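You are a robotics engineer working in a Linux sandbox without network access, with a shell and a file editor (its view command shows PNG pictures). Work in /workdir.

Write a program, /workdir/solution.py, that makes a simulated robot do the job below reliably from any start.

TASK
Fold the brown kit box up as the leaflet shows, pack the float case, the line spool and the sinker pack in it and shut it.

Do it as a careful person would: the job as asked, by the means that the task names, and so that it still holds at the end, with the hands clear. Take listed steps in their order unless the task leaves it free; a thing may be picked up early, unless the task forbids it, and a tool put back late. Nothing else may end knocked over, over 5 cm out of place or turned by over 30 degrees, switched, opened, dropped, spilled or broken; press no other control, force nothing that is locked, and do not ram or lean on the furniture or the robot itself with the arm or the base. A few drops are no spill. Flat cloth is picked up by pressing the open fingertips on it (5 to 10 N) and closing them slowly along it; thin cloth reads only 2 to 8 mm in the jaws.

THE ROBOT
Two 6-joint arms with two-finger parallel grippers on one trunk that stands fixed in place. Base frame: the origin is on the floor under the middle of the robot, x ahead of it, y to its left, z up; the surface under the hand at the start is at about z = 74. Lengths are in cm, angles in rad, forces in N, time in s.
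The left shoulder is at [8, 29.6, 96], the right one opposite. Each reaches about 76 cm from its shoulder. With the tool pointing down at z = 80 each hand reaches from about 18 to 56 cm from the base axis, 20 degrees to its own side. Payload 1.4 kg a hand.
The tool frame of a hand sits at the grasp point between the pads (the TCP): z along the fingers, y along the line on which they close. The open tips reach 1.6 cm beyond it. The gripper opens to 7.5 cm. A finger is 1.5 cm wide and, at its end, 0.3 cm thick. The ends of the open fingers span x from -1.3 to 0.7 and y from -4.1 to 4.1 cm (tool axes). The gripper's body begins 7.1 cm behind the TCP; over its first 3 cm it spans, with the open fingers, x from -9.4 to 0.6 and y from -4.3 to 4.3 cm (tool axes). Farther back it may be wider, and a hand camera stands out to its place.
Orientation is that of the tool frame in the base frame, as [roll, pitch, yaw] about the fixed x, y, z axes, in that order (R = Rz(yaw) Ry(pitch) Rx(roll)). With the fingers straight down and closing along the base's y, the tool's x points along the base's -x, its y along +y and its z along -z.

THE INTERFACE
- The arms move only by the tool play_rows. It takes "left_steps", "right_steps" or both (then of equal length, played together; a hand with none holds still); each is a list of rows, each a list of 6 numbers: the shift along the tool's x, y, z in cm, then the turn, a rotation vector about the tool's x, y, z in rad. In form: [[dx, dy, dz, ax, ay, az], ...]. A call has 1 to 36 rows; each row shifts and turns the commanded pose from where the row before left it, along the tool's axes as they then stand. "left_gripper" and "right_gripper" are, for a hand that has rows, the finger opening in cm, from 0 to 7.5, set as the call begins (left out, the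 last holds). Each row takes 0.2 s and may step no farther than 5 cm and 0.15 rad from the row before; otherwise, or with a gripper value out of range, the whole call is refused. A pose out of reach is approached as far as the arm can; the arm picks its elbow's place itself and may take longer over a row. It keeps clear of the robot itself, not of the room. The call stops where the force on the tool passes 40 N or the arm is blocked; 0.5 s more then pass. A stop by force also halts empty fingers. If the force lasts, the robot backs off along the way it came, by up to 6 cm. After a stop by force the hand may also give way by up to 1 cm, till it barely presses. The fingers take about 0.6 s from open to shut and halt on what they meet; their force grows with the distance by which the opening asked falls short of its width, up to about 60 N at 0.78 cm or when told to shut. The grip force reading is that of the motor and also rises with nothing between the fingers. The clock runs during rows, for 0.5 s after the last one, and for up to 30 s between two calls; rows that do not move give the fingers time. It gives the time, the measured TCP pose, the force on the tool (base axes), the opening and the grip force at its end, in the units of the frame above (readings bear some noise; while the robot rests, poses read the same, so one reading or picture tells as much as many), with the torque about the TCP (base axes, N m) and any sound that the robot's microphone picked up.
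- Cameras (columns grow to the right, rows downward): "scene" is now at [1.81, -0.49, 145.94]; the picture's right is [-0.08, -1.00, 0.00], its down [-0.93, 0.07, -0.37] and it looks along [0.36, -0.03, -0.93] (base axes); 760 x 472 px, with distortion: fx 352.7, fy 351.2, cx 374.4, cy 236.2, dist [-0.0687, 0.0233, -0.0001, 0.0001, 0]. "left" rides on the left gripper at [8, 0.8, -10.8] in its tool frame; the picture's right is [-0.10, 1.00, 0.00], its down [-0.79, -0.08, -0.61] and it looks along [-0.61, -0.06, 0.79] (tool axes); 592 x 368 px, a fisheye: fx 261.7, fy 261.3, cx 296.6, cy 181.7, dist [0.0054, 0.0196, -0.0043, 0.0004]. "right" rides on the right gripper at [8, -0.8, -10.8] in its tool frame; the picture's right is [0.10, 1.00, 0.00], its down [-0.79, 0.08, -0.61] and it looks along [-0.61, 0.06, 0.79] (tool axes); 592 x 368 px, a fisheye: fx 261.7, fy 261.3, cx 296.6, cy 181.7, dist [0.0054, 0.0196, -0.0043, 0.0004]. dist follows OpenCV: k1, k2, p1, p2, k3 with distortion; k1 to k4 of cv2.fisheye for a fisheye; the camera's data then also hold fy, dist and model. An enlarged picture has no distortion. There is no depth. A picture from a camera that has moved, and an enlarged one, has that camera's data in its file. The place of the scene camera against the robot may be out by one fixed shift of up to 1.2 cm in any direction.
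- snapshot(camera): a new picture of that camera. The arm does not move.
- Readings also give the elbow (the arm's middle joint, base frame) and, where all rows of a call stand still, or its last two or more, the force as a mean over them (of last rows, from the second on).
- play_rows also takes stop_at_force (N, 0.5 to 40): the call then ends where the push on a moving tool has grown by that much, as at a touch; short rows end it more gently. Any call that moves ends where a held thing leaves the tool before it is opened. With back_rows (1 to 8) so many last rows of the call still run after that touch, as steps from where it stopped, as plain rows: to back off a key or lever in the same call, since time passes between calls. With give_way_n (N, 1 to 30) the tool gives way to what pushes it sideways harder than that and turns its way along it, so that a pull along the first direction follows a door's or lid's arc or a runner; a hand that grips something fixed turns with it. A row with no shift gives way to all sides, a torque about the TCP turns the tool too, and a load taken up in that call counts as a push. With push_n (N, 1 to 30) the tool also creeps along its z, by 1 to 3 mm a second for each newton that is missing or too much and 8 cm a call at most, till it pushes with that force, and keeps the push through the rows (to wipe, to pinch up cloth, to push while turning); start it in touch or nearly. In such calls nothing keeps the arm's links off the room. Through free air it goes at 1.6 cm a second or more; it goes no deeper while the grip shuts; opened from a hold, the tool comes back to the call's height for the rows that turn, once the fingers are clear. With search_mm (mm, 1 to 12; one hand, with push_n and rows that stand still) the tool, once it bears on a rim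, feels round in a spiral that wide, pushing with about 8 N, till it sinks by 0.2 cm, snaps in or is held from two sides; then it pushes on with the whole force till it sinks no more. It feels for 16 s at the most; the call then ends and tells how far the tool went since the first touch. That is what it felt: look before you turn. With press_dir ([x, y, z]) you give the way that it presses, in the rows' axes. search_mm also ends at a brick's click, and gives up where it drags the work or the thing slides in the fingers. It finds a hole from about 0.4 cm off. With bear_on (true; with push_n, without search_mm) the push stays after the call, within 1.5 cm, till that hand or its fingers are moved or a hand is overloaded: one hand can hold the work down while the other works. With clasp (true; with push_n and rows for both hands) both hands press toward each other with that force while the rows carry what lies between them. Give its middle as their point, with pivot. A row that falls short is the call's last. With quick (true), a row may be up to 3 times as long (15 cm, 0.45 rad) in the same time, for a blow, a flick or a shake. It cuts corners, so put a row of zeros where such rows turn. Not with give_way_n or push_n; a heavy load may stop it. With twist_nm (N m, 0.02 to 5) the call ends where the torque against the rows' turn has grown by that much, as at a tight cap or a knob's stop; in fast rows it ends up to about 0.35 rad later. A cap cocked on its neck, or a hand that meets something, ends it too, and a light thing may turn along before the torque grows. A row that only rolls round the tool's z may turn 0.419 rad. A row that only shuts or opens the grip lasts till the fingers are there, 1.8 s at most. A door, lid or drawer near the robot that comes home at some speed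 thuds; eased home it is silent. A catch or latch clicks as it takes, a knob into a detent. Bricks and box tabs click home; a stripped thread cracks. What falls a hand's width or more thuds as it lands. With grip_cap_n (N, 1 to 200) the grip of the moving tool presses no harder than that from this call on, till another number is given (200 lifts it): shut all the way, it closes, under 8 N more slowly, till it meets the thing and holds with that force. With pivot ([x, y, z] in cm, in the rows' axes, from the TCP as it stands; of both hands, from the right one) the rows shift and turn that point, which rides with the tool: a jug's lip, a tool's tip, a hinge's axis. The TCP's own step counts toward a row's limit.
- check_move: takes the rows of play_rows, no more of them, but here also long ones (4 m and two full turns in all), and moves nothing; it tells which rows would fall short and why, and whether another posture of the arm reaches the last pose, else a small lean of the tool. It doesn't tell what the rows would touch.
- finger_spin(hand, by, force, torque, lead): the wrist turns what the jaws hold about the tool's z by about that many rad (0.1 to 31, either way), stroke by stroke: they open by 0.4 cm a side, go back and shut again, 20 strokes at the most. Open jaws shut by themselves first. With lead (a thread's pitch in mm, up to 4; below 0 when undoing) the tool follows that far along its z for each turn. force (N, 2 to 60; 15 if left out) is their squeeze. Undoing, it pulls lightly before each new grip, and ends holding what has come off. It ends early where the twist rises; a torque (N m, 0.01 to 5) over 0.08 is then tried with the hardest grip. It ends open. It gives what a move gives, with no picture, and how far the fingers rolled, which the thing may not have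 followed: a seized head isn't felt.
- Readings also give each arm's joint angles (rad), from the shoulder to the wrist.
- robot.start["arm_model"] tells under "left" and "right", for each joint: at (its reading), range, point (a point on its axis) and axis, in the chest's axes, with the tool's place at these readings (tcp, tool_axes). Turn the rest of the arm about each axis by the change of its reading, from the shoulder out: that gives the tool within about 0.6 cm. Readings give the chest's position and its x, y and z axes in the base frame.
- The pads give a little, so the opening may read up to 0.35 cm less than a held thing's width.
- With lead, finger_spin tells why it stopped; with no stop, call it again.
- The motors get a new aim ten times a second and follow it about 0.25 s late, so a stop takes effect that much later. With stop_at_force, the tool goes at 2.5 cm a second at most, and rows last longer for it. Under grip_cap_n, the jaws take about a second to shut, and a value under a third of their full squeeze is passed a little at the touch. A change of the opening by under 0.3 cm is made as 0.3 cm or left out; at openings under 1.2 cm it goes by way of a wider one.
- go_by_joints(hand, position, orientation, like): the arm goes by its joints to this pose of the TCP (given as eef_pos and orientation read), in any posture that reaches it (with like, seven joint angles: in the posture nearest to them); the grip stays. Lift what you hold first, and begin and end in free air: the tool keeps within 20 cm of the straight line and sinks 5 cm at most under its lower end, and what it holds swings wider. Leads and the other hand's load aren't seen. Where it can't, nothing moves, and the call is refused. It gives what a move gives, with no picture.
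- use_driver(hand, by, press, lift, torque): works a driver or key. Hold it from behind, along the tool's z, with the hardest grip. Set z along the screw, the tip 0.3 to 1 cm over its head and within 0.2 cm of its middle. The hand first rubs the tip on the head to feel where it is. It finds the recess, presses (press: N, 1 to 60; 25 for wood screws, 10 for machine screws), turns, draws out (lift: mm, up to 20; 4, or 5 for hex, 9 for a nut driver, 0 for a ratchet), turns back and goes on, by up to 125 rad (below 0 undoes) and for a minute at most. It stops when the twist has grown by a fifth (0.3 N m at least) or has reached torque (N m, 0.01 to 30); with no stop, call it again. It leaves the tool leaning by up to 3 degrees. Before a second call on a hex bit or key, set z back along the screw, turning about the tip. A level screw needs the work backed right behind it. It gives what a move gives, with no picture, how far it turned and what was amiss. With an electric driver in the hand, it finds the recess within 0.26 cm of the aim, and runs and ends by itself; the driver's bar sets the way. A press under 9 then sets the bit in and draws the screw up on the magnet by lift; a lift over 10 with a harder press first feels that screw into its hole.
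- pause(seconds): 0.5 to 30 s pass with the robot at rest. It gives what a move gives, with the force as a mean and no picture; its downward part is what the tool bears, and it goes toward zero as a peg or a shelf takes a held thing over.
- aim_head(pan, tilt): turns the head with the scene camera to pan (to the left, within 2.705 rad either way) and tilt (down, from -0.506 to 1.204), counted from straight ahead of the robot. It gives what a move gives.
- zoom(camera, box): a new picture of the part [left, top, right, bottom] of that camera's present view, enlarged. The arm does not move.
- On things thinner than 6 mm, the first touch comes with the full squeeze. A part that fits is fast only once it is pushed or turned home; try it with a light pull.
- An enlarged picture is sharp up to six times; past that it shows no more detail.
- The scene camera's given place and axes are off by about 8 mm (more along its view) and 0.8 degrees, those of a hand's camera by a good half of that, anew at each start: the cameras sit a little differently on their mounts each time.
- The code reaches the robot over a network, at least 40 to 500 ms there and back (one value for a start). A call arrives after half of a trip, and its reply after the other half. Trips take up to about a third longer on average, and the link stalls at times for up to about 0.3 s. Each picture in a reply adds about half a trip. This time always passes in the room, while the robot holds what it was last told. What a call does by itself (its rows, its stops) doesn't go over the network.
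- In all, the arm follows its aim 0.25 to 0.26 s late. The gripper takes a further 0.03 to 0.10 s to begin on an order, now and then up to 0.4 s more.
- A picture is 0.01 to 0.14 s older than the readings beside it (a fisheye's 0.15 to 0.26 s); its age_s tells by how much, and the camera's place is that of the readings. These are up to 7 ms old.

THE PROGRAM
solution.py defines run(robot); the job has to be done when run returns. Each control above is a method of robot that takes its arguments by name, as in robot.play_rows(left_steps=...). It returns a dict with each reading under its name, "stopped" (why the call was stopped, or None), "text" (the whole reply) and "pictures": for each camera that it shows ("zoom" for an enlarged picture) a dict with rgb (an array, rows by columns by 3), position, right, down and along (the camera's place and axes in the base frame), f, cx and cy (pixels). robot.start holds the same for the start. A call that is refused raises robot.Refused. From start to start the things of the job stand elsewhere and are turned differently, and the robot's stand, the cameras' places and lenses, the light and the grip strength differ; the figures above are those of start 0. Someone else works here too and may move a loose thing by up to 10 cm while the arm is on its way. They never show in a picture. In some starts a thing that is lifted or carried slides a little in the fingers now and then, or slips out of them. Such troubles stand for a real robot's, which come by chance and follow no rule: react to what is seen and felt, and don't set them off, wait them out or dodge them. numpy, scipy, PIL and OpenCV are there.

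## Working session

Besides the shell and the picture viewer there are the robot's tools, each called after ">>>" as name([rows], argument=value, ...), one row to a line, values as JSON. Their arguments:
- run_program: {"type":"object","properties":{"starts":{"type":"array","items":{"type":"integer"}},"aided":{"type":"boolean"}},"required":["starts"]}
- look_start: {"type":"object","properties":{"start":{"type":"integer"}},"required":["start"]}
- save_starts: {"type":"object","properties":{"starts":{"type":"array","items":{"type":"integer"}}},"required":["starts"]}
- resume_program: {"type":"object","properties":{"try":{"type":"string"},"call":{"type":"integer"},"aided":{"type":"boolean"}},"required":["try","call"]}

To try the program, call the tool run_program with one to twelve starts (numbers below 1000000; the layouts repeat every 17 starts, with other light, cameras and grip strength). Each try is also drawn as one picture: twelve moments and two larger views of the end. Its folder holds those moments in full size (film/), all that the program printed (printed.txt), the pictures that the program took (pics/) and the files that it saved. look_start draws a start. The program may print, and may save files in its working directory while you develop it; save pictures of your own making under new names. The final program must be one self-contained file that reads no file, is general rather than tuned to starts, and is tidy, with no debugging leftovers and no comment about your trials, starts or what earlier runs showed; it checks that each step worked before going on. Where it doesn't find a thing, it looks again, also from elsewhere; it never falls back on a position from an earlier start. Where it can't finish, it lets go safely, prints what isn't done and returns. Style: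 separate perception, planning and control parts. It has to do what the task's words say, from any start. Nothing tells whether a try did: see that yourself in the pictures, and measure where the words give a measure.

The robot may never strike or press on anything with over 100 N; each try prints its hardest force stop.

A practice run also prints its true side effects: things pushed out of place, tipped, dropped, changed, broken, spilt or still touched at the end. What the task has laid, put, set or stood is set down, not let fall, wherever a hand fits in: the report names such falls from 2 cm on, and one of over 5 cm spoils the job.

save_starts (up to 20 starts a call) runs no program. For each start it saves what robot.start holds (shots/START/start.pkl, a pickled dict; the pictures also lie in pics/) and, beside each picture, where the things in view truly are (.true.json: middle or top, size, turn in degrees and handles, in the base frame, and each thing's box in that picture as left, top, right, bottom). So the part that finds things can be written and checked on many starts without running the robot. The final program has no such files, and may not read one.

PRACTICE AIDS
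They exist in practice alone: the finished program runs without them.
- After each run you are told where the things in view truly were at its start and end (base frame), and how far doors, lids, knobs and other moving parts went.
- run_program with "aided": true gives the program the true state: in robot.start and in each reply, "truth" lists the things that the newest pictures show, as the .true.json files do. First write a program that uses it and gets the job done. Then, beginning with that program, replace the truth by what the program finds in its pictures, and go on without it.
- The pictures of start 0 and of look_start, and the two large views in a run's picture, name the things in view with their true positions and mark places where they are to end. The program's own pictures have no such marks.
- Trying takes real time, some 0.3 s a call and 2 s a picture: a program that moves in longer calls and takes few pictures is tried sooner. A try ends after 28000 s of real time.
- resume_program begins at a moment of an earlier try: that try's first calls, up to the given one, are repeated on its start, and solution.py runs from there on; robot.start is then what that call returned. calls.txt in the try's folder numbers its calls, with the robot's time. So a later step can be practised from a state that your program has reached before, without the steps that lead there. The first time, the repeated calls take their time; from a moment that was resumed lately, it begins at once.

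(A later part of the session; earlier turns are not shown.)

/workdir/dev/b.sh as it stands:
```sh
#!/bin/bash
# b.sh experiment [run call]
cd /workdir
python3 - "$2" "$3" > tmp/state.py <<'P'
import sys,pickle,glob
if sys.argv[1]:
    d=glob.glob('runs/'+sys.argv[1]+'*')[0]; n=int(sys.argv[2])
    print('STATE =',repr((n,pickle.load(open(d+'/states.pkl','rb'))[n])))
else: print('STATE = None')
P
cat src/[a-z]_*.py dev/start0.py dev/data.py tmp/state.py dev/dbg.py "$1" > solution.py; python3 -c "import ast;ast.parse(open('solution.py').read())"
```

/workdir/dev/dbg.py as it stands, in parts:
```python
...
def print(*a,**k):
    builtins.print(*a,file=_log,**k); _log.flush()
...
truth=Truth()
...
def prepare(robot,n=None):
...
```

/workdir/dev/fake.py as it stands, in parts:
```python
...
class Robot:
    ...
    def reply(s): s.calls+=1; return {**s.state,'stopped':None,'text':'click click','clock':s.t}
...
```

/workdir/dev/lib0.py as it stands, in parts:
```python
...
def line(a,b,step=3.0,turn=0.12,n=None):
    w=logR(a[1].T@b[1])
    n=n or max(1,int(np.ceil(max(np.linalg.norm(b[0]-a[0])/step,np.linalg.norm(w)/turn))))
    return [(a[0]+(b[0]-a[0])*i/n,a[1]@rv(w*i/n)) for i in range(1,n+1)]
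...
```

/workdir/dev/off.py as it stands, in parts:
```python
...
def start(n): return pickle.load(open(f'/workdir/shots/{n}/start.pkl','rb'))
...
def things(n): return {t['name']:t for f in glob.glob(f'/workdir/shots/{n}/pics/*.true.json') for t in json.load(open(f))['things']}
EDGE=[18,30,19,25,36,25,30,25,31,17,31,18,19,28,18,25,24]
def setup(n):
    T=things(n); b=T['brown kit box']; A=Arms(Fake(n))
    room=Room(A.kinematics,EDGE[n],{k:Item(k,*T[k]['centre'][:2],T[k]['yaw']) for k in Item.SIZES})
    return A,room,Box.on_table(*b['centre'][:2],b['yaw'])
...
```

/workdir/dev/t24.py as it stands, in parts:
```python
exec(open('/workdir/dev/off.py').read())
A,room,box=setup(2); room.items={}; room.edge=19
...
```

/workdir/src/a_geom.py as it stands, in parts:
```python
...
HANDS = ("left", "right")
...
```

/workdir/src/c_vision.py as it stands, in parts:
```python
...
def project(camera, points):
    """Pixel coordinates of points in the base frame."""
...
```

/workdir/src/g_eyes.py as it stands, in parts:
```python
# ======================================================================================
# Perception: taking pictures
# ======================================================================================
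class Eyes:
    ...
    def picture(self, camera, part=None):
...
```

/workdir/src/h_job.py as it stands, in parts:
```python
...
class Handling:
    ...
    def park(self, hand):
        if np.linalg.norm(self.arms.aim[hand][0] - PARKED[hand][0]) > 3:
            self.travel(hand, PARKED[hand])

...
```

View /workdir/tmp/a.png

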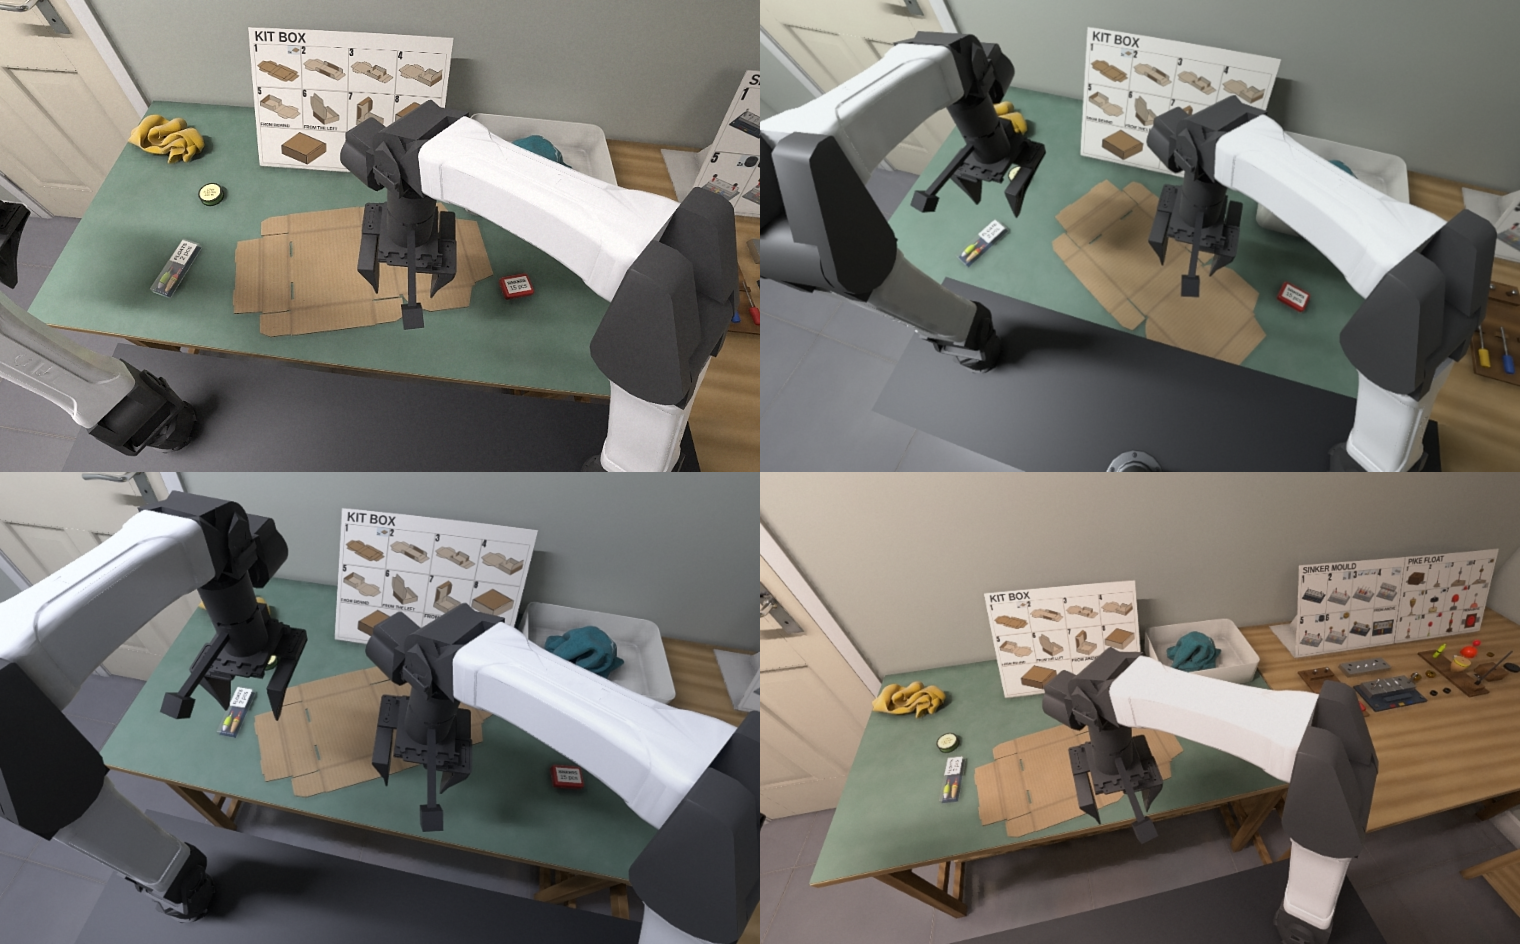

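```bash
cd /workdir; export OMP_NUM_THREADS=1 OPENBLAS_NUM_THREADS=1; cat > dev/t25.py <<'E'
exec(open('/workdir/dev/off.py').read())
for n in (2,12,4):
    T=things(n); print(n,EDGE[n],{k:(t.get('centre'),t.get('size')) for k,t in T.items() if not k.startswith('brown kit box ') and 'centre' in t})
ims=[]
for n in (2,12,14,16,4,15):
    c=start(n)['pictures']['scene']
    X,Y=np.meshgrid(np.arange(90,10,-1/3),np.arange(80,-80,-1/3),indexing='ij')
    uv=project(c,np.stack([X,Y,0*X+74],-1)).astype(np.float32)
    im=cv2.remap(c['rgb'],uv[...,0],uv[...,1],cv2.INTER_LINEAR)[...,::-1].copy()
    for y in range(-60,61,20): cv2.line(im,((80-y)*3,0),((80-y)*3,240),(255,255,0),1)
    for x in (EDGE[n],EDGE[n]+43): cv2.line(im,(0,(90-x)*3),(480,(90-x)*3),(0,255,255),1)
    cv2.putText(im,str(n),(5,20),0,0.7,(0,255,255),2); ims.append(im)
cv2.imwrite('tmp/a.png',np.vstack([np.hstack(ims[i:i+3]) for i in range(0,6,3)]))
E
python3 dev/t25.py | cut -c1-900
```

```text
2 19 {'brown kit box': ([39.8, 14.8, 74.1], [17.3, 16.3, 0.3]), 'float case': ([35.1, 45.5, 74.9], [12.5, 4.2, 1.8]), 'line spool': ([54.0, 44.6, 74.8], [5.4, 5.4, 1.7]), 'sinker pack': ([39.2, -22.9, 74.9], [5.8, 4.4, 1.8])}
12 19 {'brown kit box': ([34.9, -3.6, 74.1], [17.3, 16.3, 0.3]), 'float case': ([29.1, 26.4, 74.9], [12.5, 4.2, 1.8]), 'line spool': ([47.8, 24.2, 74.8], [5.4, 5.4, 1.7]), 'sinker pack': ([33.8, -42.4, 74.9], [5.8, 4.4, 1.8])}
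4 36 {'brown kit box': ([51.6, 6.1, 74.1], [17.3, 16.3, 0.3]), 'float case': ([54.2, 30.9, 74.9], [12.5, 4.2, 1.8]), 'line spool': ([65.9, 33.4, 74.8], [5.4, 5.4, 1.7]), 'sinker pack': ([55.4, -36.6, 74.9], [5.8, 4.4, 1.8])}
```

View /workdir/tmp/a.png

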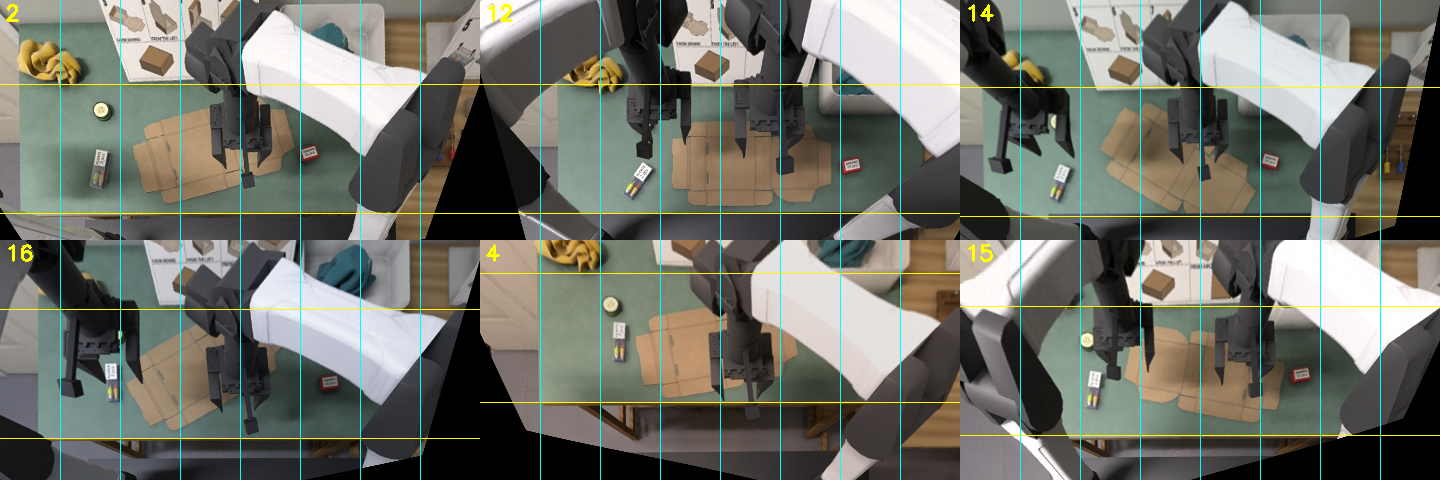

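```bash
cd /workdir; cat > dev/x13.py <<'E'
def job(robot):
    J=prepare(robot); A=J.arms; R=A.robot; R.quiet=True
    A.reply=R.aim_head(pan=0.0,tilt=1.03)
    for h in HANDS: J.park(h)
    out={k:J.eyes.picture(k) for k in ('scene','left','right')}
    out['truth']=(truth.box.origin,truth.box.R,truth.items); out['reply']={k:v for k,v in A.reply.items() if k!='pictures'}
    out['zoom']=J.eyes.picture('scene',[190,118,570,354])
    pickle.dump(out,open('survey.pkl','wb'))
E
dev/b.sh dev/x13.py
```

```text
(no output)
```

>>> run_program(starts=[0,1,2,4,5,6,7,8,9,10,11,12], aided=true)

```text
start 0: the program ran to its end; ended at 9 s after 7 calls; force stops 0; side effects: none; picture: runs/052_start0/film.png
truly, at the start (base frame, cm): brown kit box middle [31.6, 10.2, 74.1], turned -153.0 degrees; float case middle [36.0, 37.2, 74.9], turned -15.0 degrees; brown kit box inside top [31.7, 10.1, 74.3], turned -153.0 degrees; line spool middle [48.9, 38.9, 74.8], turned -88.0 degrees; sinker pack middle [33.6, -32.0, 74.9], turned -76.0 degrees; brown kit box right back ear middle [26.4, -4.3, 74.1], turned to 0.0 degrees (shut 90.0, open 0.0); brown kit box right side middle [21.6, 5.2, 74.1], turned to -0.0 degrees (shut 90.0, open 0.0); brown kit box back wall middle [36.4, 0.6, 74.1], turned to -0.0 degrees (shut 90.0, open 0.0); brown kit box right lid wing middle [32.1, -13.3, 74.1], turned to 0.0 degrees (shut 90.0, open 0.0); brown kit box left front ear middle [36.9, 24.9, 74.1], turned to -0.0 degrees (shut 90.0, open 0.0); brown kit box wall top middle [25.6, 22.4, 74.1], turned to -0.0 degrees (shut 90.0, open 0.0); brown kit box front wall middle [26.8, 19.8, 74.1], turned to -0.0 degrees (shut 90.0, open 0.0); brown kit box inner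 wall middle [24.3, 24.9, 74.1], turned to -0.0 degrees (shut 90.0, open 0.0); brown kit box lid middle [41.0, -8.5, 74.1], turned to 0.0 degrees (shut 90.0, open 0.0); brown kit box left side middle [41.7, 15.2, 74.1], turned to 0.0 degrees (shut 90.0, open 0.0); brown kit box right front ear middle [16.8, 14.8, 74.1], turned to -0.0 degrees (shut 90.0, open 0.0)
truly, at the end (base frame, cm): brown kit box middle [31.6, 10.2, 74.1], turned -153.0 degrees; float case middle [36.0, 37.2, 74.9], turned -15.0 degrees; brown kit box inside top [31.7, 10.1, 74.3], turned -153.0 degrees; line spool middle [48.9, 38.9, 74.8], turned -88.0 degrees; sinker pack middle [33.6, -32.0, 74.9], turned -76.0 degrees; brown kit box inner wall middle [24.3, 24.9, 74.1], turned to -0.0 degrees (shut 90.0, open 0.0); brown kit box wall top middle [25.6, 22.4, 74.1], turned to -0.0 degrees (shut 90.0, open 0.0); brown kit box left front ear middle [36.9, 24.9, 74.1], turned to -0.0 degrees (shut 90.0, open 0.0); brown kit box front wall middle [26.8, 19.8, 74.1], turned to -0.0 degrees (shut 90.0, open 0.0); brown kit box right front ear middle [16.8, 14.8, 74.1], turned to -0.0 degrees (shut 90.0, open 0.0); yellow core pin middle [36.0, -70.9, 75.5], turned -90.0 degrees; brown kit box left side middle [41.7, 15.2, 74.1], turned to 0.0 degrees (shut 90.0, open 0.0); brown kit box right lid wing middle [32.1, -13.3, 74.1], turned to 0.0 degrees (shut 90.0, open 0.0); blue core pin middle [36.0, -75.3, 75.5], turned -90.0 degrees; brown kit box lid flap middle [45.4, -17.2, 74.1], turned to 0.0 degrees (shut 90.0, open 0.0); brown kit box right side middle [21.6, 5.2, 74.1], turned to -0.0 degrees (shut 90.0, open 0.0)
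truly, parts that move: brown kit box right back ear turns from 90 (shut) to 0 (open) degrees: 0 at the start, 0 to 0 on the way, 0 at the end; brown kit box right side turns from 90 (shut) to 0 (open) degrees: -0 at the start, -0 to -0 on the way, -0 at the end; brown kit box back wall turns from 90 (shut) to 0 (open) degrees: -0 at the start, -0 to -0 on the way, -0 at the end; brown kit box right lid wing turns from 90 (shut) to 0 (open) degrees: 0 at the start, 0 to 0 on the way, 0 at the end; brown kit box left front ear turns from 90 (shut) to 0 (open) degrees: -0 at the start, -0 to -0 on the way, -0 at the end; brown kit box wall top turns from 90 (shut) to 0 (open) degrees: -0 at the start, -0 to -0 on the way, -0 at the end; brown kit box front wall turns from 90 (shut) to 0 (open) degrees: -0 at the start, -0 to -0 on the way, -0 at the end; brown kit box inner wall turns from 90 (shut) to 0 (open) degrees: -0 at the start, -0 to -0 on the way, -0 at the end

start 1: the program ran to its end; ended at 5 s after 7 calls; force stops 0; side effects: none; picture: runs/052_start1/film.png
truly, at the start (base frame, cm): brown kit box middle [51.3, 1.3, 74.1], turned 150.0 degrees; float case middle [47.9, 36.2, 74.9], turned -22.0 degrees; brown kit box inside top [51.3, 1.2, 74.3], turned 150.0 degrees; line spool middle [61.2, 34.4, 74.8], turned -76.0 degrees; sinker pack middle [52.6, -32.9, 74.9], turned -75.0 degrees; brown kit box lid flap middle [36.0, -25.2, 74.1], turned to 0.0 degrees (shut 90.0, open 0.0); yellow core pin middle [51.0, -70.9, 75.5], turned -90.0 degrees; brown kit box left lid wing middle [49.5, -22.2, 74.1], turned to 0.0 degrees (shut 90.0, open 0.0); blue core pin middle [51.0, -75.3, 75.5], turned -90.0 degrees; brown kit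 box lid middle [40.9, -16.8, 74.1], turned to -0.0 degrees (shut 90.0, open 0.0); red core pin middle [51.0, -79.7, 75.4], turned -90.0 degrees; pin board middle [55.7, -75.3, 75.0], turned -90.0 degrees; brown kit box right lid wing middle [31.9, -12.0, 74.1], turned to 0.0 degrees (shut 90.0, open 0.0); brown kit box left back ear middle [55.7, -13.5, 74.1], turned to 0.0 degrees (shut 90.0, open 0.0)
truly, at the end (base frame, cm): brown kit box middle [51.3, 1.3, 74.1], turned 150.0 degrees; float case middle [47.9, 36.2, 74.9], turned -22.0 degrees; brown kit box inside top [51.3, 1.2, 74.3], turned 150.0 degrees; line spool middle [61.2, 34.4, 74.8], turned -76.0 degrees; sinker pack middle [52.6, -32.9, 74.9], turned -75.0 degrees; brown kit box lid flap middle [36.0, -25.2, 74.1], turned to 0.0 degrees (shut 90.0, open 0.0); brown kit box lid middle [40.9, -16.8, 74.1], turned to -0.0 degrees (shut 90.0, open 0.0); brown kit box right lid wing middle [31.9, -12.0, 74.1], turned to 0.0 degrees (shut 90.0, open 0.0); brown kit box left lid wing middle [49.5, -22.2, 74.1], turned to 0.0 degrees (shut 90.0, open 0.0); brown kit box right front ear middle [47.0, 16.2, 74.1], turned to -0.0 degrees (shut 90.0, open 0.0)
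truly, parts that move: brown kit box lid flap turns from 90 (shut) to 0 (open) degrees: 0 at the start, 0 to 0 on the way, 0 at the end; brown kit box left lid wing turns from 90 (shut) to 0 (open) degrees: 0 at the start, 0 to 0 on the way, 0 at the end; brown kit box lid turns from 90 (shut) to 0 (open) degrees: -0 at the start, -0 to -0 on the way, -0 at the end; brown kit box right lid wing turns from 90 (shut) to 0 (open) degrees: 0 at the start, 0 to 0 on the way, 0 at the end; brown kit box left back ear turns from 90 (shut) to 0 (open) degrees: 0 at the start, 0 to 0 on the way, 0 at the end; brown kit box right front ear turns from 90 (shut) to 0 (open) degrees: -0 at the start, -0 to -0 on the way, -0 at the end

start 2: the program ran to its end; ended at 8 s after 7 calls; force stops 0; side effects: none; picture: runs/052_start2/film.png
truly, at the start (base frame, cm): brown kit box middle [39.8, 14.8, 74.1], turned -165.0 degrees; float case middle [35.1, 45.5, 74.9], turned -11.0 degrees; brown kit box inside top [39.8, 14.6, 74.3], turned -165.0 degrees; line spool middle [54.0, 44.6, 74.8], turned -86.0 degrees; sinker pack middle [39.2, -22.9, 74.9], turned -73.0 degrees; brown kit box right back ear middle [31.6, 1.7, 74.1], turned to 0.0 degrees (shut 90.0, open 0.0); brown kit box right lid wing middle [35.3, -8.3, 74.1], turned to 0.0 degrees (shut 90.0, open 0.0); brown kit box right side middle [28.9, 12.0, 74.1], turned to 0.0 degrees (shut 90.0, open 0.0); brown kit box back wall middle [42.4, 4.4, 74.1], turned to -0.0 degrees (shut 90.0, open 0.0); brown kit box lid middle [45.0, -5.5, 74.1], turned to 0.0 degrees (shut 90.0, open 0.0); brown kit box right front ear middle [26.2, 22.4, 74.1], turned to -0.0 degrees (shut 90.0, open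 0.0); brown kit box lid flap middle [47.5, -14.9, 74.1], turned to 0.0 degrees (shut 90.0, open 0.0); brown kit box left back ear middle [53.3, 7.3, 74.1], turned to 0.0 degrees (shut 90.0, open 0.0); brown kit box front wall middle [37.1, 25.2, 74.1], turned to -0.0 degrees (shut 90.0, open 0.0); brown kit box left lid wing middle [54.9, -3.2, 74.1], turned to 0.0 degrees (shut 90.0, open 0.0); brown kit box left side middle [50.6, 17.6, 74.1], turned to 0.0 degrees (shut 90.0, open 0.0)
truly, at the end (base frame, cm): brown kit box middle [39.8, 14.8, 74.1], turned -165.0 degrees; float case middle [35.1, 45.5, 74.9], turned -11.0 degrees; brown kit box inside top [39.8, 14.6, 74.3], turned -165.0 degrees; line spool middle [54.0, 44.6, 74.8], turned -86.0 degrees; sinker pack middle [39.2, -22.9, 74.9], turned -73.0 degrees; brown kit box inner wall middle [35.6, 30.7, 74.1], turned to -0.0 degrees (shut 90.0, open 0.0); brown kit box wall top middle [36.3, 28.0, 74.1], turned to -0.0 degrees (shut 90.0, open 0.0); brown kit box right front ear middle [26.2, 22.4, 74.1], turned to -0.0 degrees (shut 90.0, open 0.0); brown kit box front wall middle [37.1, 25.2, 74.1], turned to -0.0 degrees (shut 90.0, open 0.0); yellow core pin middle [41.0, -60.9, 75.5], turned -90.0 degrees; blue core pin middle [41.0, -65.3, 75.5], turned -90.0 degrees; brown kit box left front ear middle [47.9, 28.0, 74.1], turned to -0.0 degrees (shut 90.0, open 0.0); red core pin middle [41.0, -69.7, 75.4], turned -90.0 degrees; brown kit box right side middle [28.9, 12.0, 74.1], turned to 0.0 degrees (shut 90.0, open 0.0); pin board middle [45.7, -65.3, 75.0], turned -90.0 degrees; brown kit box right lid wing middle [35.3, -8.3, 74.1], turned to 0.0 degrees (shut 90.0, open 0.0)
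truly, parts that move: brown kit box right back ear turns from 90 (shut) to 0 (open) degrees: 0 at the start, 0 to 0 on the way, 0 at the end; brown kit box right lid wing turns from 90 (shut) to 0 (open) degrees: 0 at the start, 0 to 0 on the way, 0 at the end; brown kit box right side turns from 90 (shut) to 0 (open) degrees: 0 at the start, 0 to 0 on the way, 0 at the end; brown kit box back wall turns from 90 (shut) to 0 (open) degrees: -0 at the start, -0 to -0 on the way, -0 at the end; brown kit box lid turns from 90 (shut) to 0 (open) degrees: 0 at the start, 0 to 0 on the way, 0 at the end; brown kit box right front ear turns from 90 (shut) to 0 (open) degrees: -0 at the start, -0 to -0 on the way, -0 at the end; brown kit box lid flap turns from 90 (shut) to 0 (open) degrees: 0 at the start, 0 to 0 on the way, 0 at the end; brown kit box left back ear turns from 90 (shut) to 0 (open) degrees: 0 at the start, 0 to 0 on the way, 0 at the end

start 4: the program ran to its end; ended at 8 s after 7 calls; force stops 0; side effects: none; picture: runs/052_start4/film.png
truly, at the start (base frame, cm): brown kit box middle [51.6, 6.1, 74.1], turned -171.0 degrees; float case middle [54.2, 30.9, 74.9], turned -3.0 degrees; brown kit box inside top [51.6, 5.9, 74.3], turned -171.0 degrees; line spool middle [65.9, 33.4, 74.8], turned -83.0 degrees; sinker pack middle [55.4, -36.6, 74.9], turned -61.0 degrees; brown kit box right back ear middle [42.3, -6.3, 74.1], turned to 0.0 degrees (shut 90.0, open 0.0); brown kit box right side middle [40.5, 4.3, 74.1], turned to 0.0 degrees (shut 90.0, open 0.0); brown kit box right lid wing middle [45.0, -16.5, 74.1], turned to 0.0 degrees (shut 90.0, open 0.0); brown kit box right front ear middle [38.8, 14.9, 74.1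], turned to -0.0 degrees (shut 90.0, open 0.0); brown kit box back wall middle [53.3, -4.5, 74.1], turned to -0.0 degrees (shut 90.0, open 0.0); brown kit box lid middle [55.0, -14.6, 74.1], turned to 0.0 degrees (shut 90.0, open 0.0); brown kit box front wall middle [49.9, 16.7, 74.1], turned to -0.0 degrees (shut 90.0, open 0.0); brown kit box wall top middle [49.4, 19.5, 74.1], turned to -0.0 degrees (shut 90.0, open 0.0); brown kit box lid flap middle [56.6, -24.2, 74.1], turned to 0.0 degrees (shut 90.0, open 0.0); brown kit box inner wall middle [48.9, 22.3, 74.1], turned to -0.0 degrees (shut 90.0, open 0.0); brown kit box left back ear middle [64.4, -2.7, 74.1], turned to 0.0 degrees (shut 90.0, open 0.0)
truly, at the end (base frame, cm): brown kit box middle [51.6, 6.1, 74.1], turned -171.0 degrees; float case middle [54.2, 30.9, 74.9], turned -3.0 degrees; brown kit box inside top [51.6, 5.9, 74.3], turned -171.0 degrees; line spool middle [65.9, 33.4, 74.8], turned -83.0 degrees; sinker pack middle [55.4, -36.6, 74.9], turned -61.0 degrees; brown kit box right front ear middle [38.8, 14.9, 74.1], turned to -0.0 degrees (shut 90.0, open 0.0); brown kit box inner wall middle [48.9, 22.3, 74.1], turned to -0.0 degrees (shut 90.0, open 0.0); brown kit box right lid wing middle [45.0, -16.5, 74.1], turned to 0.0 degrees (shut 90.0, open 0.0); brown kit box wall top middle [49.4, 19.5, 74.1], turned to -0.0 degrees (shut 90.0, open 0.0); brown kit box front wall middle [49.9, 16.7, 74.1], turned to -0.0 degrees (shut 90.0, open 0.0)
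truly, parts that move: brown kit box right back ear turns from 90 (shut) to 0 (open) degrees: 0 at the start, 0 to 0 on the way, 0 at the end; brown kit box right side turns from 90 (shut) to 0 (open) degrees: 0 at the start, 0 to 0 on the way, 0 at the end; brown kit box right lid wing turns from 90 (shut) to 0 (open) degrees: 0 at the start, 0 to 0 on the way, 0 at the end; brown kit box right front ear turns from 90 (shut) to 0 (open) degrees: -0 at the start, -0 to -0 on the way, -0 at the end; brown kit box back wall turns from 90 (shut) to 0 (open) degrees: -0 at the start, -0 to -0 on the way, -0 at the end; brown kit box lid turns from 90 (shut) to 0 (open) degrees: 0 at the start, 0 to 0 on the way, 0 at the end; brown kit box front wall turns from 90 (shut) to 0 (open) degrees: -0 at the start, -0 to -0 on the way, -0 at the end; brown kit box wall top turns from 90 (shut) to 0 (open) degrees: -0 at the start, -0 to -0 on the way, -0 at the end

start 5: the program ran to its end; ended at 11 s after 7 calls; force stops 0; side effects: none; picture: runs/052_start5/film.png
truly, at the start (base frame, cm): brown kit box middle [45.3, -7.2, 74.1], turned 158.0 degrees; float case middle [43.6, 26.4, 74.9], turned 9.0 degrees; brown kit box inside top [45.3, -7.4, 74.3], turned 158.0 degrees; line spool middle [55.2, 28.2, 74.8], turned -95.0 degrees; sinker pack middle [43.3, -42.4, 74.9], turned -85.0 degrees; brown kit box right back ear middle [30.9, -12.8, 74.1], turned to 0.0 degrees (shut 90.0, open 0.0); brown kit box right front ear middle [39.1, 7.0, 74.1], turned to -0.0 degrees (shut 90.0, open 0.0); brown kit box right side middle [34.9, -3.0, 74.1], turned to 0.0 degrees (shut 90.0, open 0.0); brown kit box right lid wing middle [27.8, -23.0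, 74.1], turned to 0.0 degrees (shut 90.0, open 0.0); brown kit box back wall middle [41.2, -17.2, 74.1], turned to -0.0 degrees (shut 90.0, open 0.0); brown kit box lid middle [37.4, -26.6, 74.1], turned to 0.0 degrees (shut 90.0, open 0.0); brown kit box wall top middle [50.5, 5.4, 74.1], turned to -0.0 degrees (shut 90.0, open 0.0); brown kit box front wall middle [49.4, 2.7, 74.1], turned to -0.0 degrees (shut 90.0, open 0.0); brown kit box inner wall middle [51.6, 8.0, 74.1], turned to -0.0 degrees (shut 90.0, open 0.0); brown kit box left back ear middle [51.6, -21.4, 74.1], turned to 0.0 degrees (shut 90.0, open 0.0); brown kit box lid flap middle [33.6, -35.6, 74.1], turned to 0.0 degrees (shut 90.0, open 0.0)
truly, at the end (base frame, cm): brown kit box middle [45.3, -7.2, 74.1], turned 158.0 degrees; float case middle [43.6, 26.4, 74.9], turned 9.0 degrees; brown kit box inside top [45.3, -7.4, 74.3], turned 158.0 degrees; line spool middle [55.2, 28.2, 74.8], turned -95.0 degrees; sinker pack middle [43.3, -42.4, 74.9], turned -85.0 degrees; brown kit box lid flap middle [33.6, -35.6, 74.1], turned to 0.0 degrees (shut 90.0, open 0.0); brown kit box right lid wing middle [27.8, -23.0, 74.1], turned to 0.0 degrees (shut 90.0, open 0.0); brown kit box lid middle [37.4, -26.6, 74.1], turned to 0.0 degrees (shut 90.0, open 0.0); brown kit box left lid wing middle [46.6, -30.8, 74.1], turned to 0.0 degrees (shut 90.0, open 0.0); brown kit box right back ear middle [30.9, -12.8, 74.1], turned to 0.0 degrees (shut 90.0, open 0.0); brown kit box back wall middle [41.2, -17.2, 74.1], turned to -0.0 degrees (shut 90.0, open 0.0); brown kit box left back ear middle [51.6, -21.4, 74.1], turned to 0.0 degrees (shut 90.0, open 0.0)
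truly, parts that move: brown kit box right back ear turns from 90 (shut) to 0 (open) degrees: 0 at the start, 0 to 0 on the way, 0 at the end; brown kit box right front ear turns from 90 (shut) to 0 (open) degrees: -0 at the start, -0 to -0 on the way, -0 at the end; brown kit box right side turns from 90 (shut) to 0 (open) degrees: 0 at the start, 0 to 0 on the way, 0 at the end; brown kit box right lid wing turns from 90 (shut) to 0 (open) degrees: 0 at the start, 0 to 0 on the way, 0 at the end; brown kit box back wall turns from 90 (shut) to 0 (open) degrees: -0 at the start, -0 to -0 on the way, -0 at the end; brown kit box lid turns from 90 (shut) to 0 (open) degrees: 0 at the start, 0 to 0 on the way, 0 at the end; brown kit box wall top turns from 90 (shut) to 0 (open) degrees: -0 at the start, -0 to -0 on the way, -0 at the end; brown kit box front wall turns from 90 (shut) to 0 (open) degrees: -0 at the start, -0 to -0 on the way, -0 at the end

start 6: the program ran to its end; ended at 7 s after 7 calls; force stops 0; side effects: none; picture: runs/052_start6/film.png
truly, at the start (base frame, cm): brown kit box middle [49.7, 7.3, 74.1], turned 155.0 degrees; float case middle [46.3, 35.5, 74.9], turned 3.0 degrees; brown kit box inside top [49.7, 7.2, 74.3], turned 155.0 degrees; line spool middle [60.4, 37.1, 74.8], turned -72.0 degrees; sinker pack middle [48.4, -32.1, 74.9], turned -73.0 degrees; brown kit box right lid wing middle [31.6, -7.7, 74.1], turned to 0.0 degrees (shut 90.0, open 0.0); brown kit box lid middle [41.0, -11.7, 74.1], turned to 0.0 degrees (shut 90.0, open 0.0); brown kit box right back ear middle [35.1, 2.3, 74.1], turned to 0.0 degrees (shut 90.0, open 0.0); brown kit box lid flap middle [36.9, -20.5, 74.1], turned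 to 0.0 degrees (shut 90.0, open 0.0); brown kit box back wall middle [45.2, -2.4, 74.1], turned to -0.0 degrees (shut 90.0, open 0.0); brown kit box left lid wing middle [50.0, -16.2, 74.1], turned to 0.0 degrees (shut 90.0, open 0.0); brown kit box right side middle [39.6, 12.0, 74.1], turned to 0.0 degrees (shut 90.0, open 0.0); brown kit box left back ear middle [55.4, -7.1, 74.1], turned to 0.0 degrees (shut 90.0, open 0.0); brown kit box left side middle [59.9, 2.6, 74.1], turned to -0.0 degrees (shut 90.0, open 0.0); brown kit box right front ear middle [44.1, 21.8, 74.1], turned to -0.0 degrees (shut 90.0, open 0.0); brown kit box front wall middle [54.3, 17.1, 74.1], turned to -0.0 degrees (shut 90.0, open 0.0)
truly, at the end (base frame, cm): brown kit box middle [49.7, 7.3, 74.1], turned 155.0 degrees; float case middle [46.3, 35.5, 74.9], turned 3.0 degrees; brown kit box inside top [49.7, 7.2, 74.3], turned 155.0 degrees; line spool middle [60.4, 37.1, 74.8], turned -72.0 degrees; sinker pack middle [48.4, -32.1, 74.9], turned -73.0 degrees; brown kit box lid flap middle [36.9, -20.5, 74.1], turned to 0.0 degrees (shut 90.0, open 0.0); brown kit box right front ear middle [44.1, 21.8, 74.1], turned to -0.0 degrees (shut 90.0, open 0.0); brown kit box right side middle [39.6, 12.0, 74.1], turned to 0.0 degrees (shut 90.0, open 0.0); brown kit box lid middle [41.0, -11.7, 74.1], turned to 0.0 degrees (shut 90.0, open 0.0); brown kit box right lid wing middle [31.6, -7.7, 74.1], turned to 0.0 degrees (shut 90.0, open 0.0); yellow core pin middle [51.0, -70.9, 75.5], turned -90.0 degrees
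truly, parts that move: brown kit box right lid wing turns from 90 (shut) to 0 (open) degrees: 0 at the start, 0 to 0 on the way, 0 at the end; brown kit box lid turns from 90 (shut) to 0 (open) degrees: 0 at the start, 0 to 0 on the way, 0 at the end; brown kit box right back ear turns from 90 (shut) to 0 (open) degrees: 0 at the start, 0 to 0 on the way, 0 at the end; brown kit box lid flap turns from 90 (shut) to 0 (open) degrees: 0 at the start, 0 to 0 on the way, 0 at the end; brown kit box back wall turns from 90 (shut) to 0 (open) degrees: -0 at the start, -0 to -0 on the way, -0 at the end; brown kit box left lid wing turns from 90 (shut) to 0 (open) degrees: 0 at the start, 0 to 0 on the way, 0 at the end; brown kit box right side turns from 90 (shut) to 0 (open) degrees: 0 at the start, 0 to 0 on the way, 0 at the end; brown kit box left back ear turns from 90 (shut) to 0 (open) degrees: 0 at the start, 0 to 0 on the way, 0 at the end

start 7: the program ran to its end; ended at 8 s after 7 calls; force stops 0; side effects: none; picture: runs/052_start7/film.png
truly, at the start (base frame, cm): brown kit box middle [44.1, 4.5, 74.1], turned -166.0 degrees; float case middle [43.7, 31.5, 74.9], turned -9.0 degrees; brown kit box inside top [44.1, 4.3, 74.3], turned -166.0 degrees; line spool middle [58.1, 31.3, 74.8], turned -105.0 degrees; sinker pack middle [47.6, -36.5, 74.9], turned -89.0 degrees; brown kit box right back ear middle [35.9, -8.7, 74.1], turned to 0.0 degrees (shut 90.0, open 0.0); brown kit box right side middle [33.2, 1.7, 74.1], turned to -0.0 degrees (shut 90.0, open 0.0); brown kit box right lid wing middle [39.5, -18.6, 74.1], turned to 0.0 degrees (shut 90.0, open 0.0); brown kit box back wall middle [46.7, -5.9, 74.1], turned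 to -0.0 degrees (shut 90.0, open 0.0); brown kit box lid middle [49.3, -15.8, 74.1], turned to 0.0 degrees (shut 90.0, open 0.0); brown kit box right front ear middle [30.5, 12.1, 74.1], turned to -0.0 degrees (shut 90.0, open 0.0); brown kit box front wall middle [41.4, 14.9, 74.1], turned to -0.0 degrees (shut 90.0, open 0.0); brown kit box left back ear middle [57.6, -3.1, 74.1], turned to 0.0 degrees (shut 90.0, open 0.0); brown kit box lid flap middle [51.7, -25.2, 74.1], turned to 0.0 degrees (shut 90.0, open 0.0); brown kit box wall top middle [40.7, 17.7, 74.1], turned to -0.0 degrees (shut 90.0, open 0.0); brown kit box left side middle [54.9, 7.3, 74.1], turned to -0.0 degrees (shut 90.0, open 0.0)
truly, at the end (base frame, cm): brown kit box middle [44.1, 4.5, 74.1], turned -166.0 degrees; float case middle [43.7, 31.5, 74.9], turned -9.0 degrees; brown kit box inside top [44.1, 4.3, 74.3], turned -166.0 degrees; line spool middle [58.1, 31.3, 74.8], turned -105.0 degrees; sinker pack middle [47.6, -36.5, 74.9], turned -89.0 degrees; brown kit box inner wall middle [40.0, 20.4, 74.1], turned to -0.0 degrees (shut 90.0, open 0.0); brown kit box right lid wing middle [39.5, -18.6, 74.1], turned to 0.0 degrees (shut 90.0, open 0.0); brown kit box wall top middle [40.7, 17.7, 74.1], turned to -0.0 degrees (shut 90.0, open 0.0); brown kit box right front ear middle [30.5, 12.1, 74.1], turned to -0.0 degrees (shut 90.0, open 0.0); brown kit box front wall middle [41.4, 14.9, 74.1], turned to -0.0 degrees (shut 90.0, open 0.0); brown kit box lid flap middle [51.7, -25.2, 74.1], turned to 0.0 degrees (shut 90.0, open 0.0); brown kit box right back ear middle [35.9, -8.7, 74.1], turned to 0.0 degrees (shut 90.0, open 0.0)
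truly, parts that move: brown kit box right back ear turns from 90 (shut) to 0 (open) degrees: 0 at the start, 0 to 0 on the way, 0 at the end; brown kit box right side turns from 90 (shut) to 0 (open) degrees: -0 at the start, -0 to -0 on the way, -0 at the end; brown kit box right lid wing turns from 90 (shut) to 0 (open) degrees: 0 at the start, 0 to 0 on the way, 0 at the end; brown kit box back wall turns from 90 (shut) to 0 (open) degrees: -0 at the start, -0 to -0 on the way, -0 at the end; brown kit box lid turns from 90 (shut) to 0 (open) degrees: 0 at the start, 0 to 0 on the way, 0 at the end; brown kit box right front ear turns from 90 (shut) to 0 (open) degrees: -0 at the start, -0 to -0 on the way, -0 at the end; brown kit box front wall turns from 90 (shut) to 0 (open) degrees: -0 at the start, -0 to -0 on the way, -0 at the end; brown kit box left back ear turns from 90 (shut) to 0 (open) degrees: 0 at the start, 0 to 0 on the way, 0 at the end

start 8: the program ran to its end; ended at 7 s after 7 calls; force stops 0; side effects: none; picture: runs/052_start8/film.png
truly, at the start (base frame, cm): brown kit box middle [51.2, 12.1, 74.1], turned -168.0 degrees; float case middle [49.0, 35.9, 74.9], turned 14.0 degrees; brown kit box inside top [51.2, 12.0, 74.3], turned -168.0 degrees; line spool middle [61.7, 38.6, 74.8], turned -75.0 degrees; sinker pack middle [51.8, -31.8, 74.9], turned -78.0 degrees; brown kit box right back ear middle [42.4, -0.6, 74.1], turned to 0.0 degrees (shut 90.0, open 0.0); brown kit box right side middle [40.2, 9.9, 74.1], turned to 0.0 degrees (shut 90.0, open 0.0); brown kit box right lid wing middle [45.5, -10.7, 74.1], turned to 0.0 degrees (shut 90.0, open 0.0); brown kit box right front ear middle [38.1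, 20.4, 74.1], turned to -0.0 degrees (shut 90.0, open 0.0); brown kit box back wall middle [53.3, 1.6, 74.1], turned to -0.0 degrees (shut 90.0, open 0.0); brown kit box lid middle [55.4, -8.4, 74.1], turned to 0.0 degrees (shut 90.0, open 0.0); brown kit box lid flap middle [57.4, -17.9, 74.1], turned to 0.0 degrees (shut 90.0, open 0.0); brown kit box front wall middle [49.0, 22.6, 74.1], turned to -0.0 degrees (shut 90.0, open 0.0); brown kit box wall top middle [48.5, 25.5, 74.1], turned to -0.0 degrees (shut 90.0, open 0.0); brown kit box inner wall middle [47.9, 28.3, 74.1], turned to -0.0 degrees (shut 90.0, open 0.0); brown kit box left back ear middle [64.3, 3.9, 74.1], turned to 0.0 degrees (shut 90.0, open 0.0)
truly, at the end (base frame, cm): brown kit box middle [51.2, 12.1, 74.1], turned -168.0 degrees; float case middle [49.0, 35.9, 74.9], turned 14.0 degrees; brown kit box inside top [51.2, 12.0, 74.3], turned -168.0 degrees; line spool middle [61.7, 38.6, 74.8], turned -75.0 degrees; sinker pack middle [51.8, -31.8, 74.9], turned -78.0 degrees; brown kit box right front ear middle [38.1, 20.4, 74.1], turned to -0.0 degrees (shut 90.0, open 0.0); brown kit box inner wall middle [47.9, 28.3, 74.1], turned to -0.0 degrees (shut 90.0, open 0.0); brown kit box wall top middle [48.5, 25.5, 74.1], turned to -0.0 degrees (shut 90.0, open 0.0); brown kit box front wall middle [49.0, 22.6, 74.1], turned to -0.0 degrees (shut 90.0, open 0.0); brown kit box right side middle [40.2, 9.9, 74.1], turned to 0.0 degrees (shut 90.0, open 0.0); yellow core pin middle [51.0, -70.9, 75.5], turned -90.0 degrees
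truly, parts that move: brown kit box right back ear turns from 90 (shut) to 0 (open) degrees: 0 at the start, 0 to 0 on the way, 0 at the end; brown kit box right side turns from 90 (shut) to 0 (open) degrees: 0 at the start, 0 to 0 on the way, 0 at the end; brown kit box right lid wing turns from 90 (shut) to 0 (open) degrees: 0 at the start, 0 to 0 on the way, 0 at the end; brown kit box right front ear turns from 90 (shut) to 0 (open) degrees: -0 at the start, -0 to -0 on the way, -0 at the end; brown kit box back wall turns from 90 (shut) to 0 (open) degrees: -0 at the start, -0 to -0 on the way, -0 at the end; brown kit box lid turns from 90 (shut) to 0 (open) degrees: 0 at the start, 0 to 0 on the way, 0 at the end; brown kit box lid flap turns from 90 (shut) to 0 (open) degrees: 0 at the start, 0 to 0 on the way, 0 at the end; brown kit box front wall turns from 90 (shut) to 0 (open) degrees: -0 at the start, -0 to -0 on the way, -0 at the end

start 9: the program ran to its end; ended at 7 s after 7 calls; force stops 0; side effects: none; picture: runs/052_start9/film.png
truly, at the start (base frame, cm): brown kit box middle [32.7, 14.6, 74.1], turned 162.0 degrees; float case middle [34.5, 40.1, 74.9], turned -16.0 degrees; brown kit box inside top [32.7, 14.4, 74.3], turned 162.0 degrees; line spool middle [46.9, 42.6, 74.8], turned -95.0 degrees; sinker pack middle [35.2, -26.9, 74.9], turned -73.0 degrees; brown kit box back wall middle [29.3, 4.4, 74.1], turned to -0.0 degrees (shut 90.0, open 0.0); brown kit box lid middle [26.1, -5.3, 74.1], turned to -0.0 degrees (shut 90.0, open 0.0); brown kit box right back ear middle [18.7, 8.0, 74.1], turned to 0.0 degrees (shut 90.0, open 0.0); brown kit box right lid wing middle [16.4, -2.4, 74.1], turned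 to 0.0 degrees (shut 90.0, open 0.0); brown kit box left back ear middle [40.0, 0.9, 74.1], turned to 0.0 degrees (shut 90.0, open 0.0); brown kit box left lid wing middle [35.7, -8.8, 74.1], turned to 0.0 degrees (shut 90.0, open 0.0); brown kit box right side middle [22.1, 18.1, 74.1], turned to 0.0 degrees (shut 90.0, open 0.0); brown kit box lid flap middle [23.0, -14.5, 74.1], turned to 0.0 degrees (shut 90.0, open 0.0); brown kit box left side middle [43.4, 11.0, 74.1], turned to -0.0 degrees (shut 90.0, open 0.0); brown kit box inner wall middle [37.9, 30.2, 74.1], turned to -0.0 degrees (shut 90.0, open 0.0); brown kit box right front ear middle [25.5, 28.3, 74.1], turned to -0.0 degrees (shut 90.0, open 0.0)
truly, at the end (base frame, cm): brown kit box middle [32.7, 14.6, 74.1], turned 162.0 degrees; float case middle [34.5, 40.1, 74.9], turned -16.0 degrees; brown kit box inside top [32.7, 14.4, 74.3], turned 162.0 degrees; line spool middle [46.9, 42.6, 74.8], turned -95.0 degrees; sinker pack middle [35.2, -26.9, 74.9], turned -73.0 degrees; brown kit box right front ear middle [25.5, 28.3, 74.1], turned to -0.0 degrees (shut 90.0, open 0.0); brown kit box inner wall middle [37.9, 30.2, 74.1], turned to -0.0 degrees (shut 90.0, open 0.0); brown kit box wall top middle [37.0, 27.5, 74.1], turned to -0.0 degrees (shut 90.0, open 0.0); brown kit box front wall middle [36.1, 24.8, 74.1], turned to -0.0 degrees (shut 90.0, open 0.0); brown kit box right side middle [22.1, 18.1, 74.1], turned to 0.0 degrees (shut 90.0, open 0.0); yellow core pin middle [36.0, -65.9, 75.5], turned -90.0 degrees; brown kit box lid flap middle [23.0, -14.5, 74.1], turned to 0.0 degrees (shut 90.0, open 0.0); blue core pin middle [36.0, -70.3, 75.5], turned -90.0 degrees; brown kit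 box left front ear middle [46.7, 21.2, 74.1], turned to -0.0 degrees (shut 90.0, open 0.0); red core pin middle [36.0, -74.7, 75.4], turned -90.0 degrees; brown kit box right back ear middle [18.7, 8.0, 74.1], turned to 0.0 degrees (shut 90.0, open 0.0)
truly, parts that move: brown kit box back wall turns from 90 (shut) to 0 (open) degrees: -0 at the start, -0 to -0 on the way, -0 at the end; brown kit box lid turns from 90 (shut) to 0 (open) degrees: -0 at the start, -0 to -0 on the way, -0 at the end; brown kit box right back ear turns from 90 (shut) to 0 (open) degrees: 0 at the start, 0 to 0 on the way, 0 at the end; brown kit box right lid wing turns from 90 (shut) to 0 (open) degrees: 0 at the start, 0 to 0 on the way, 0 at the end; brown kit box left back ear turns from 90 (shut) to 0 (open) degrees: 0 at the start, 0 to 0 on the way, 0 at the end; brown kit box left lid wing turns from 90 (shut) to 0 (open) degrees: 0 at the start, 0 to 0 on the way, 0 at the end; brown kit box right side turns from 90 (shut) to 0 (open) degrees: 0 at the start, 0 to 0 on the way, 0 at the end; brown kit box lid flap turns from 90 (shut) to 0 (open) degrees: 0 at the start, 0 to 0 on the way, 0 at the end

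start 10: the program ran to its end; ended at 8 s after 7 calls; force stops 0; side effects: none; picture: runs/052_start10/film.png
truly, at the start (base frame, cm): brown kit box middle [47.5, 0.7, 74.1], turned 175.0 degrees; float case middle [49.1, 27.5, 74.9], turned -22.0 degrees; brown kit box inside top [47.5, 0.5, 74.3], turned 175.0 degrees; line spool middle [61.5, 27.2, 74.8], turned -116.0 degrees; sinker pack middle [50.1, -42.3, 74.9], turned -63.0 degrees; brown kit box right lid wing middle [35.5, -19.6, 74.1], turned to 0.0 degrees (shut 90.0, open 0.0); brown kit box right back ear middle [35.4, -9.0, 74.1], turned to 0.0 degrees (shut 90.0, open 0.0); brown kit box lid middle [45.6, -20.2, 74.1], turned to 0.0 degrees (shut 90.0, open 0.0); brown kit box back wall middle [46.5, -10.0, 74.1], turned to -0.0 degrees (shut 90.0, open 0.0); brown kit box lid flap middle [44.8, -29.9, 74.1], turned to 0.0 degrees (shut 90.0, open 0.0); brown kit box right side middle [36.3, 1.7, 74.1], turned to 0.0 degrees (shut 90.0, open 0.0); brown kit box left lid wing middle [55.7, -21.4, 74.1], turned to 0.0 degrees (shut 90.0, open 0.0); brown kit box right front ear middle [37.3, 12.4, 74.1], turned to -0.0 degrees (shut 90.0, open 0.0); brown kit box left back ear middle [57.7, -11.0, 74.1], turned to 0.0 degrees (shut 90.0, open 0.0); brown kit box left side middle [58.7, -0.3, 74.1], turned to 0.0 degrees (shut 90.0, open 0.0); brown kit box front wall middle [48.4, 11.4, 74.1], turned to -0.0 degrees (shut 90.0, open 0.0)
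truly, at the end (base frame, cm): brown kit box middle [47.5, 0.7, 74.1], turned 175.0 degrees; float case middle [49.1, 27.5, 74.9], turned -22.0 degrees; brown kit box inside top [47.5, 0.5, 74.3], turned 175.0 degrees; line spool middle [61.5, 27.2, 74.8], turned -116.0 degrees; sinker pack middle [50.1, -42.3, 74.9], turned -63.0 degrees; brown kit box lid flap middle [44.8, -29.9, 74.1], turned to 0.0 degrees (shut 90.0, open 0.0); brown kit box right lid wing middle [35.5, -19.6, 74.1], turned to 0.0 degrees (shut 90.0, open 0.0); brown kit box lid middle [45.6, -20.2, 74.1], turned to 0.0 degrees (shut 90.0, open 0.0); brown kit box right front ear middle [37.3, 12.4, 74.1], turned to -0.0 degrees (shut 90.0, open 0.0); brown kit box right back ear middle [35.4, -9.0, 74.1], turned to 0.0 degrees (shut 90.0, open 0.0); brown kit box inner wall middle [49.0, 17.1, 74.1], turned to -0.0 degrees (shut 90.0, open 0.0)
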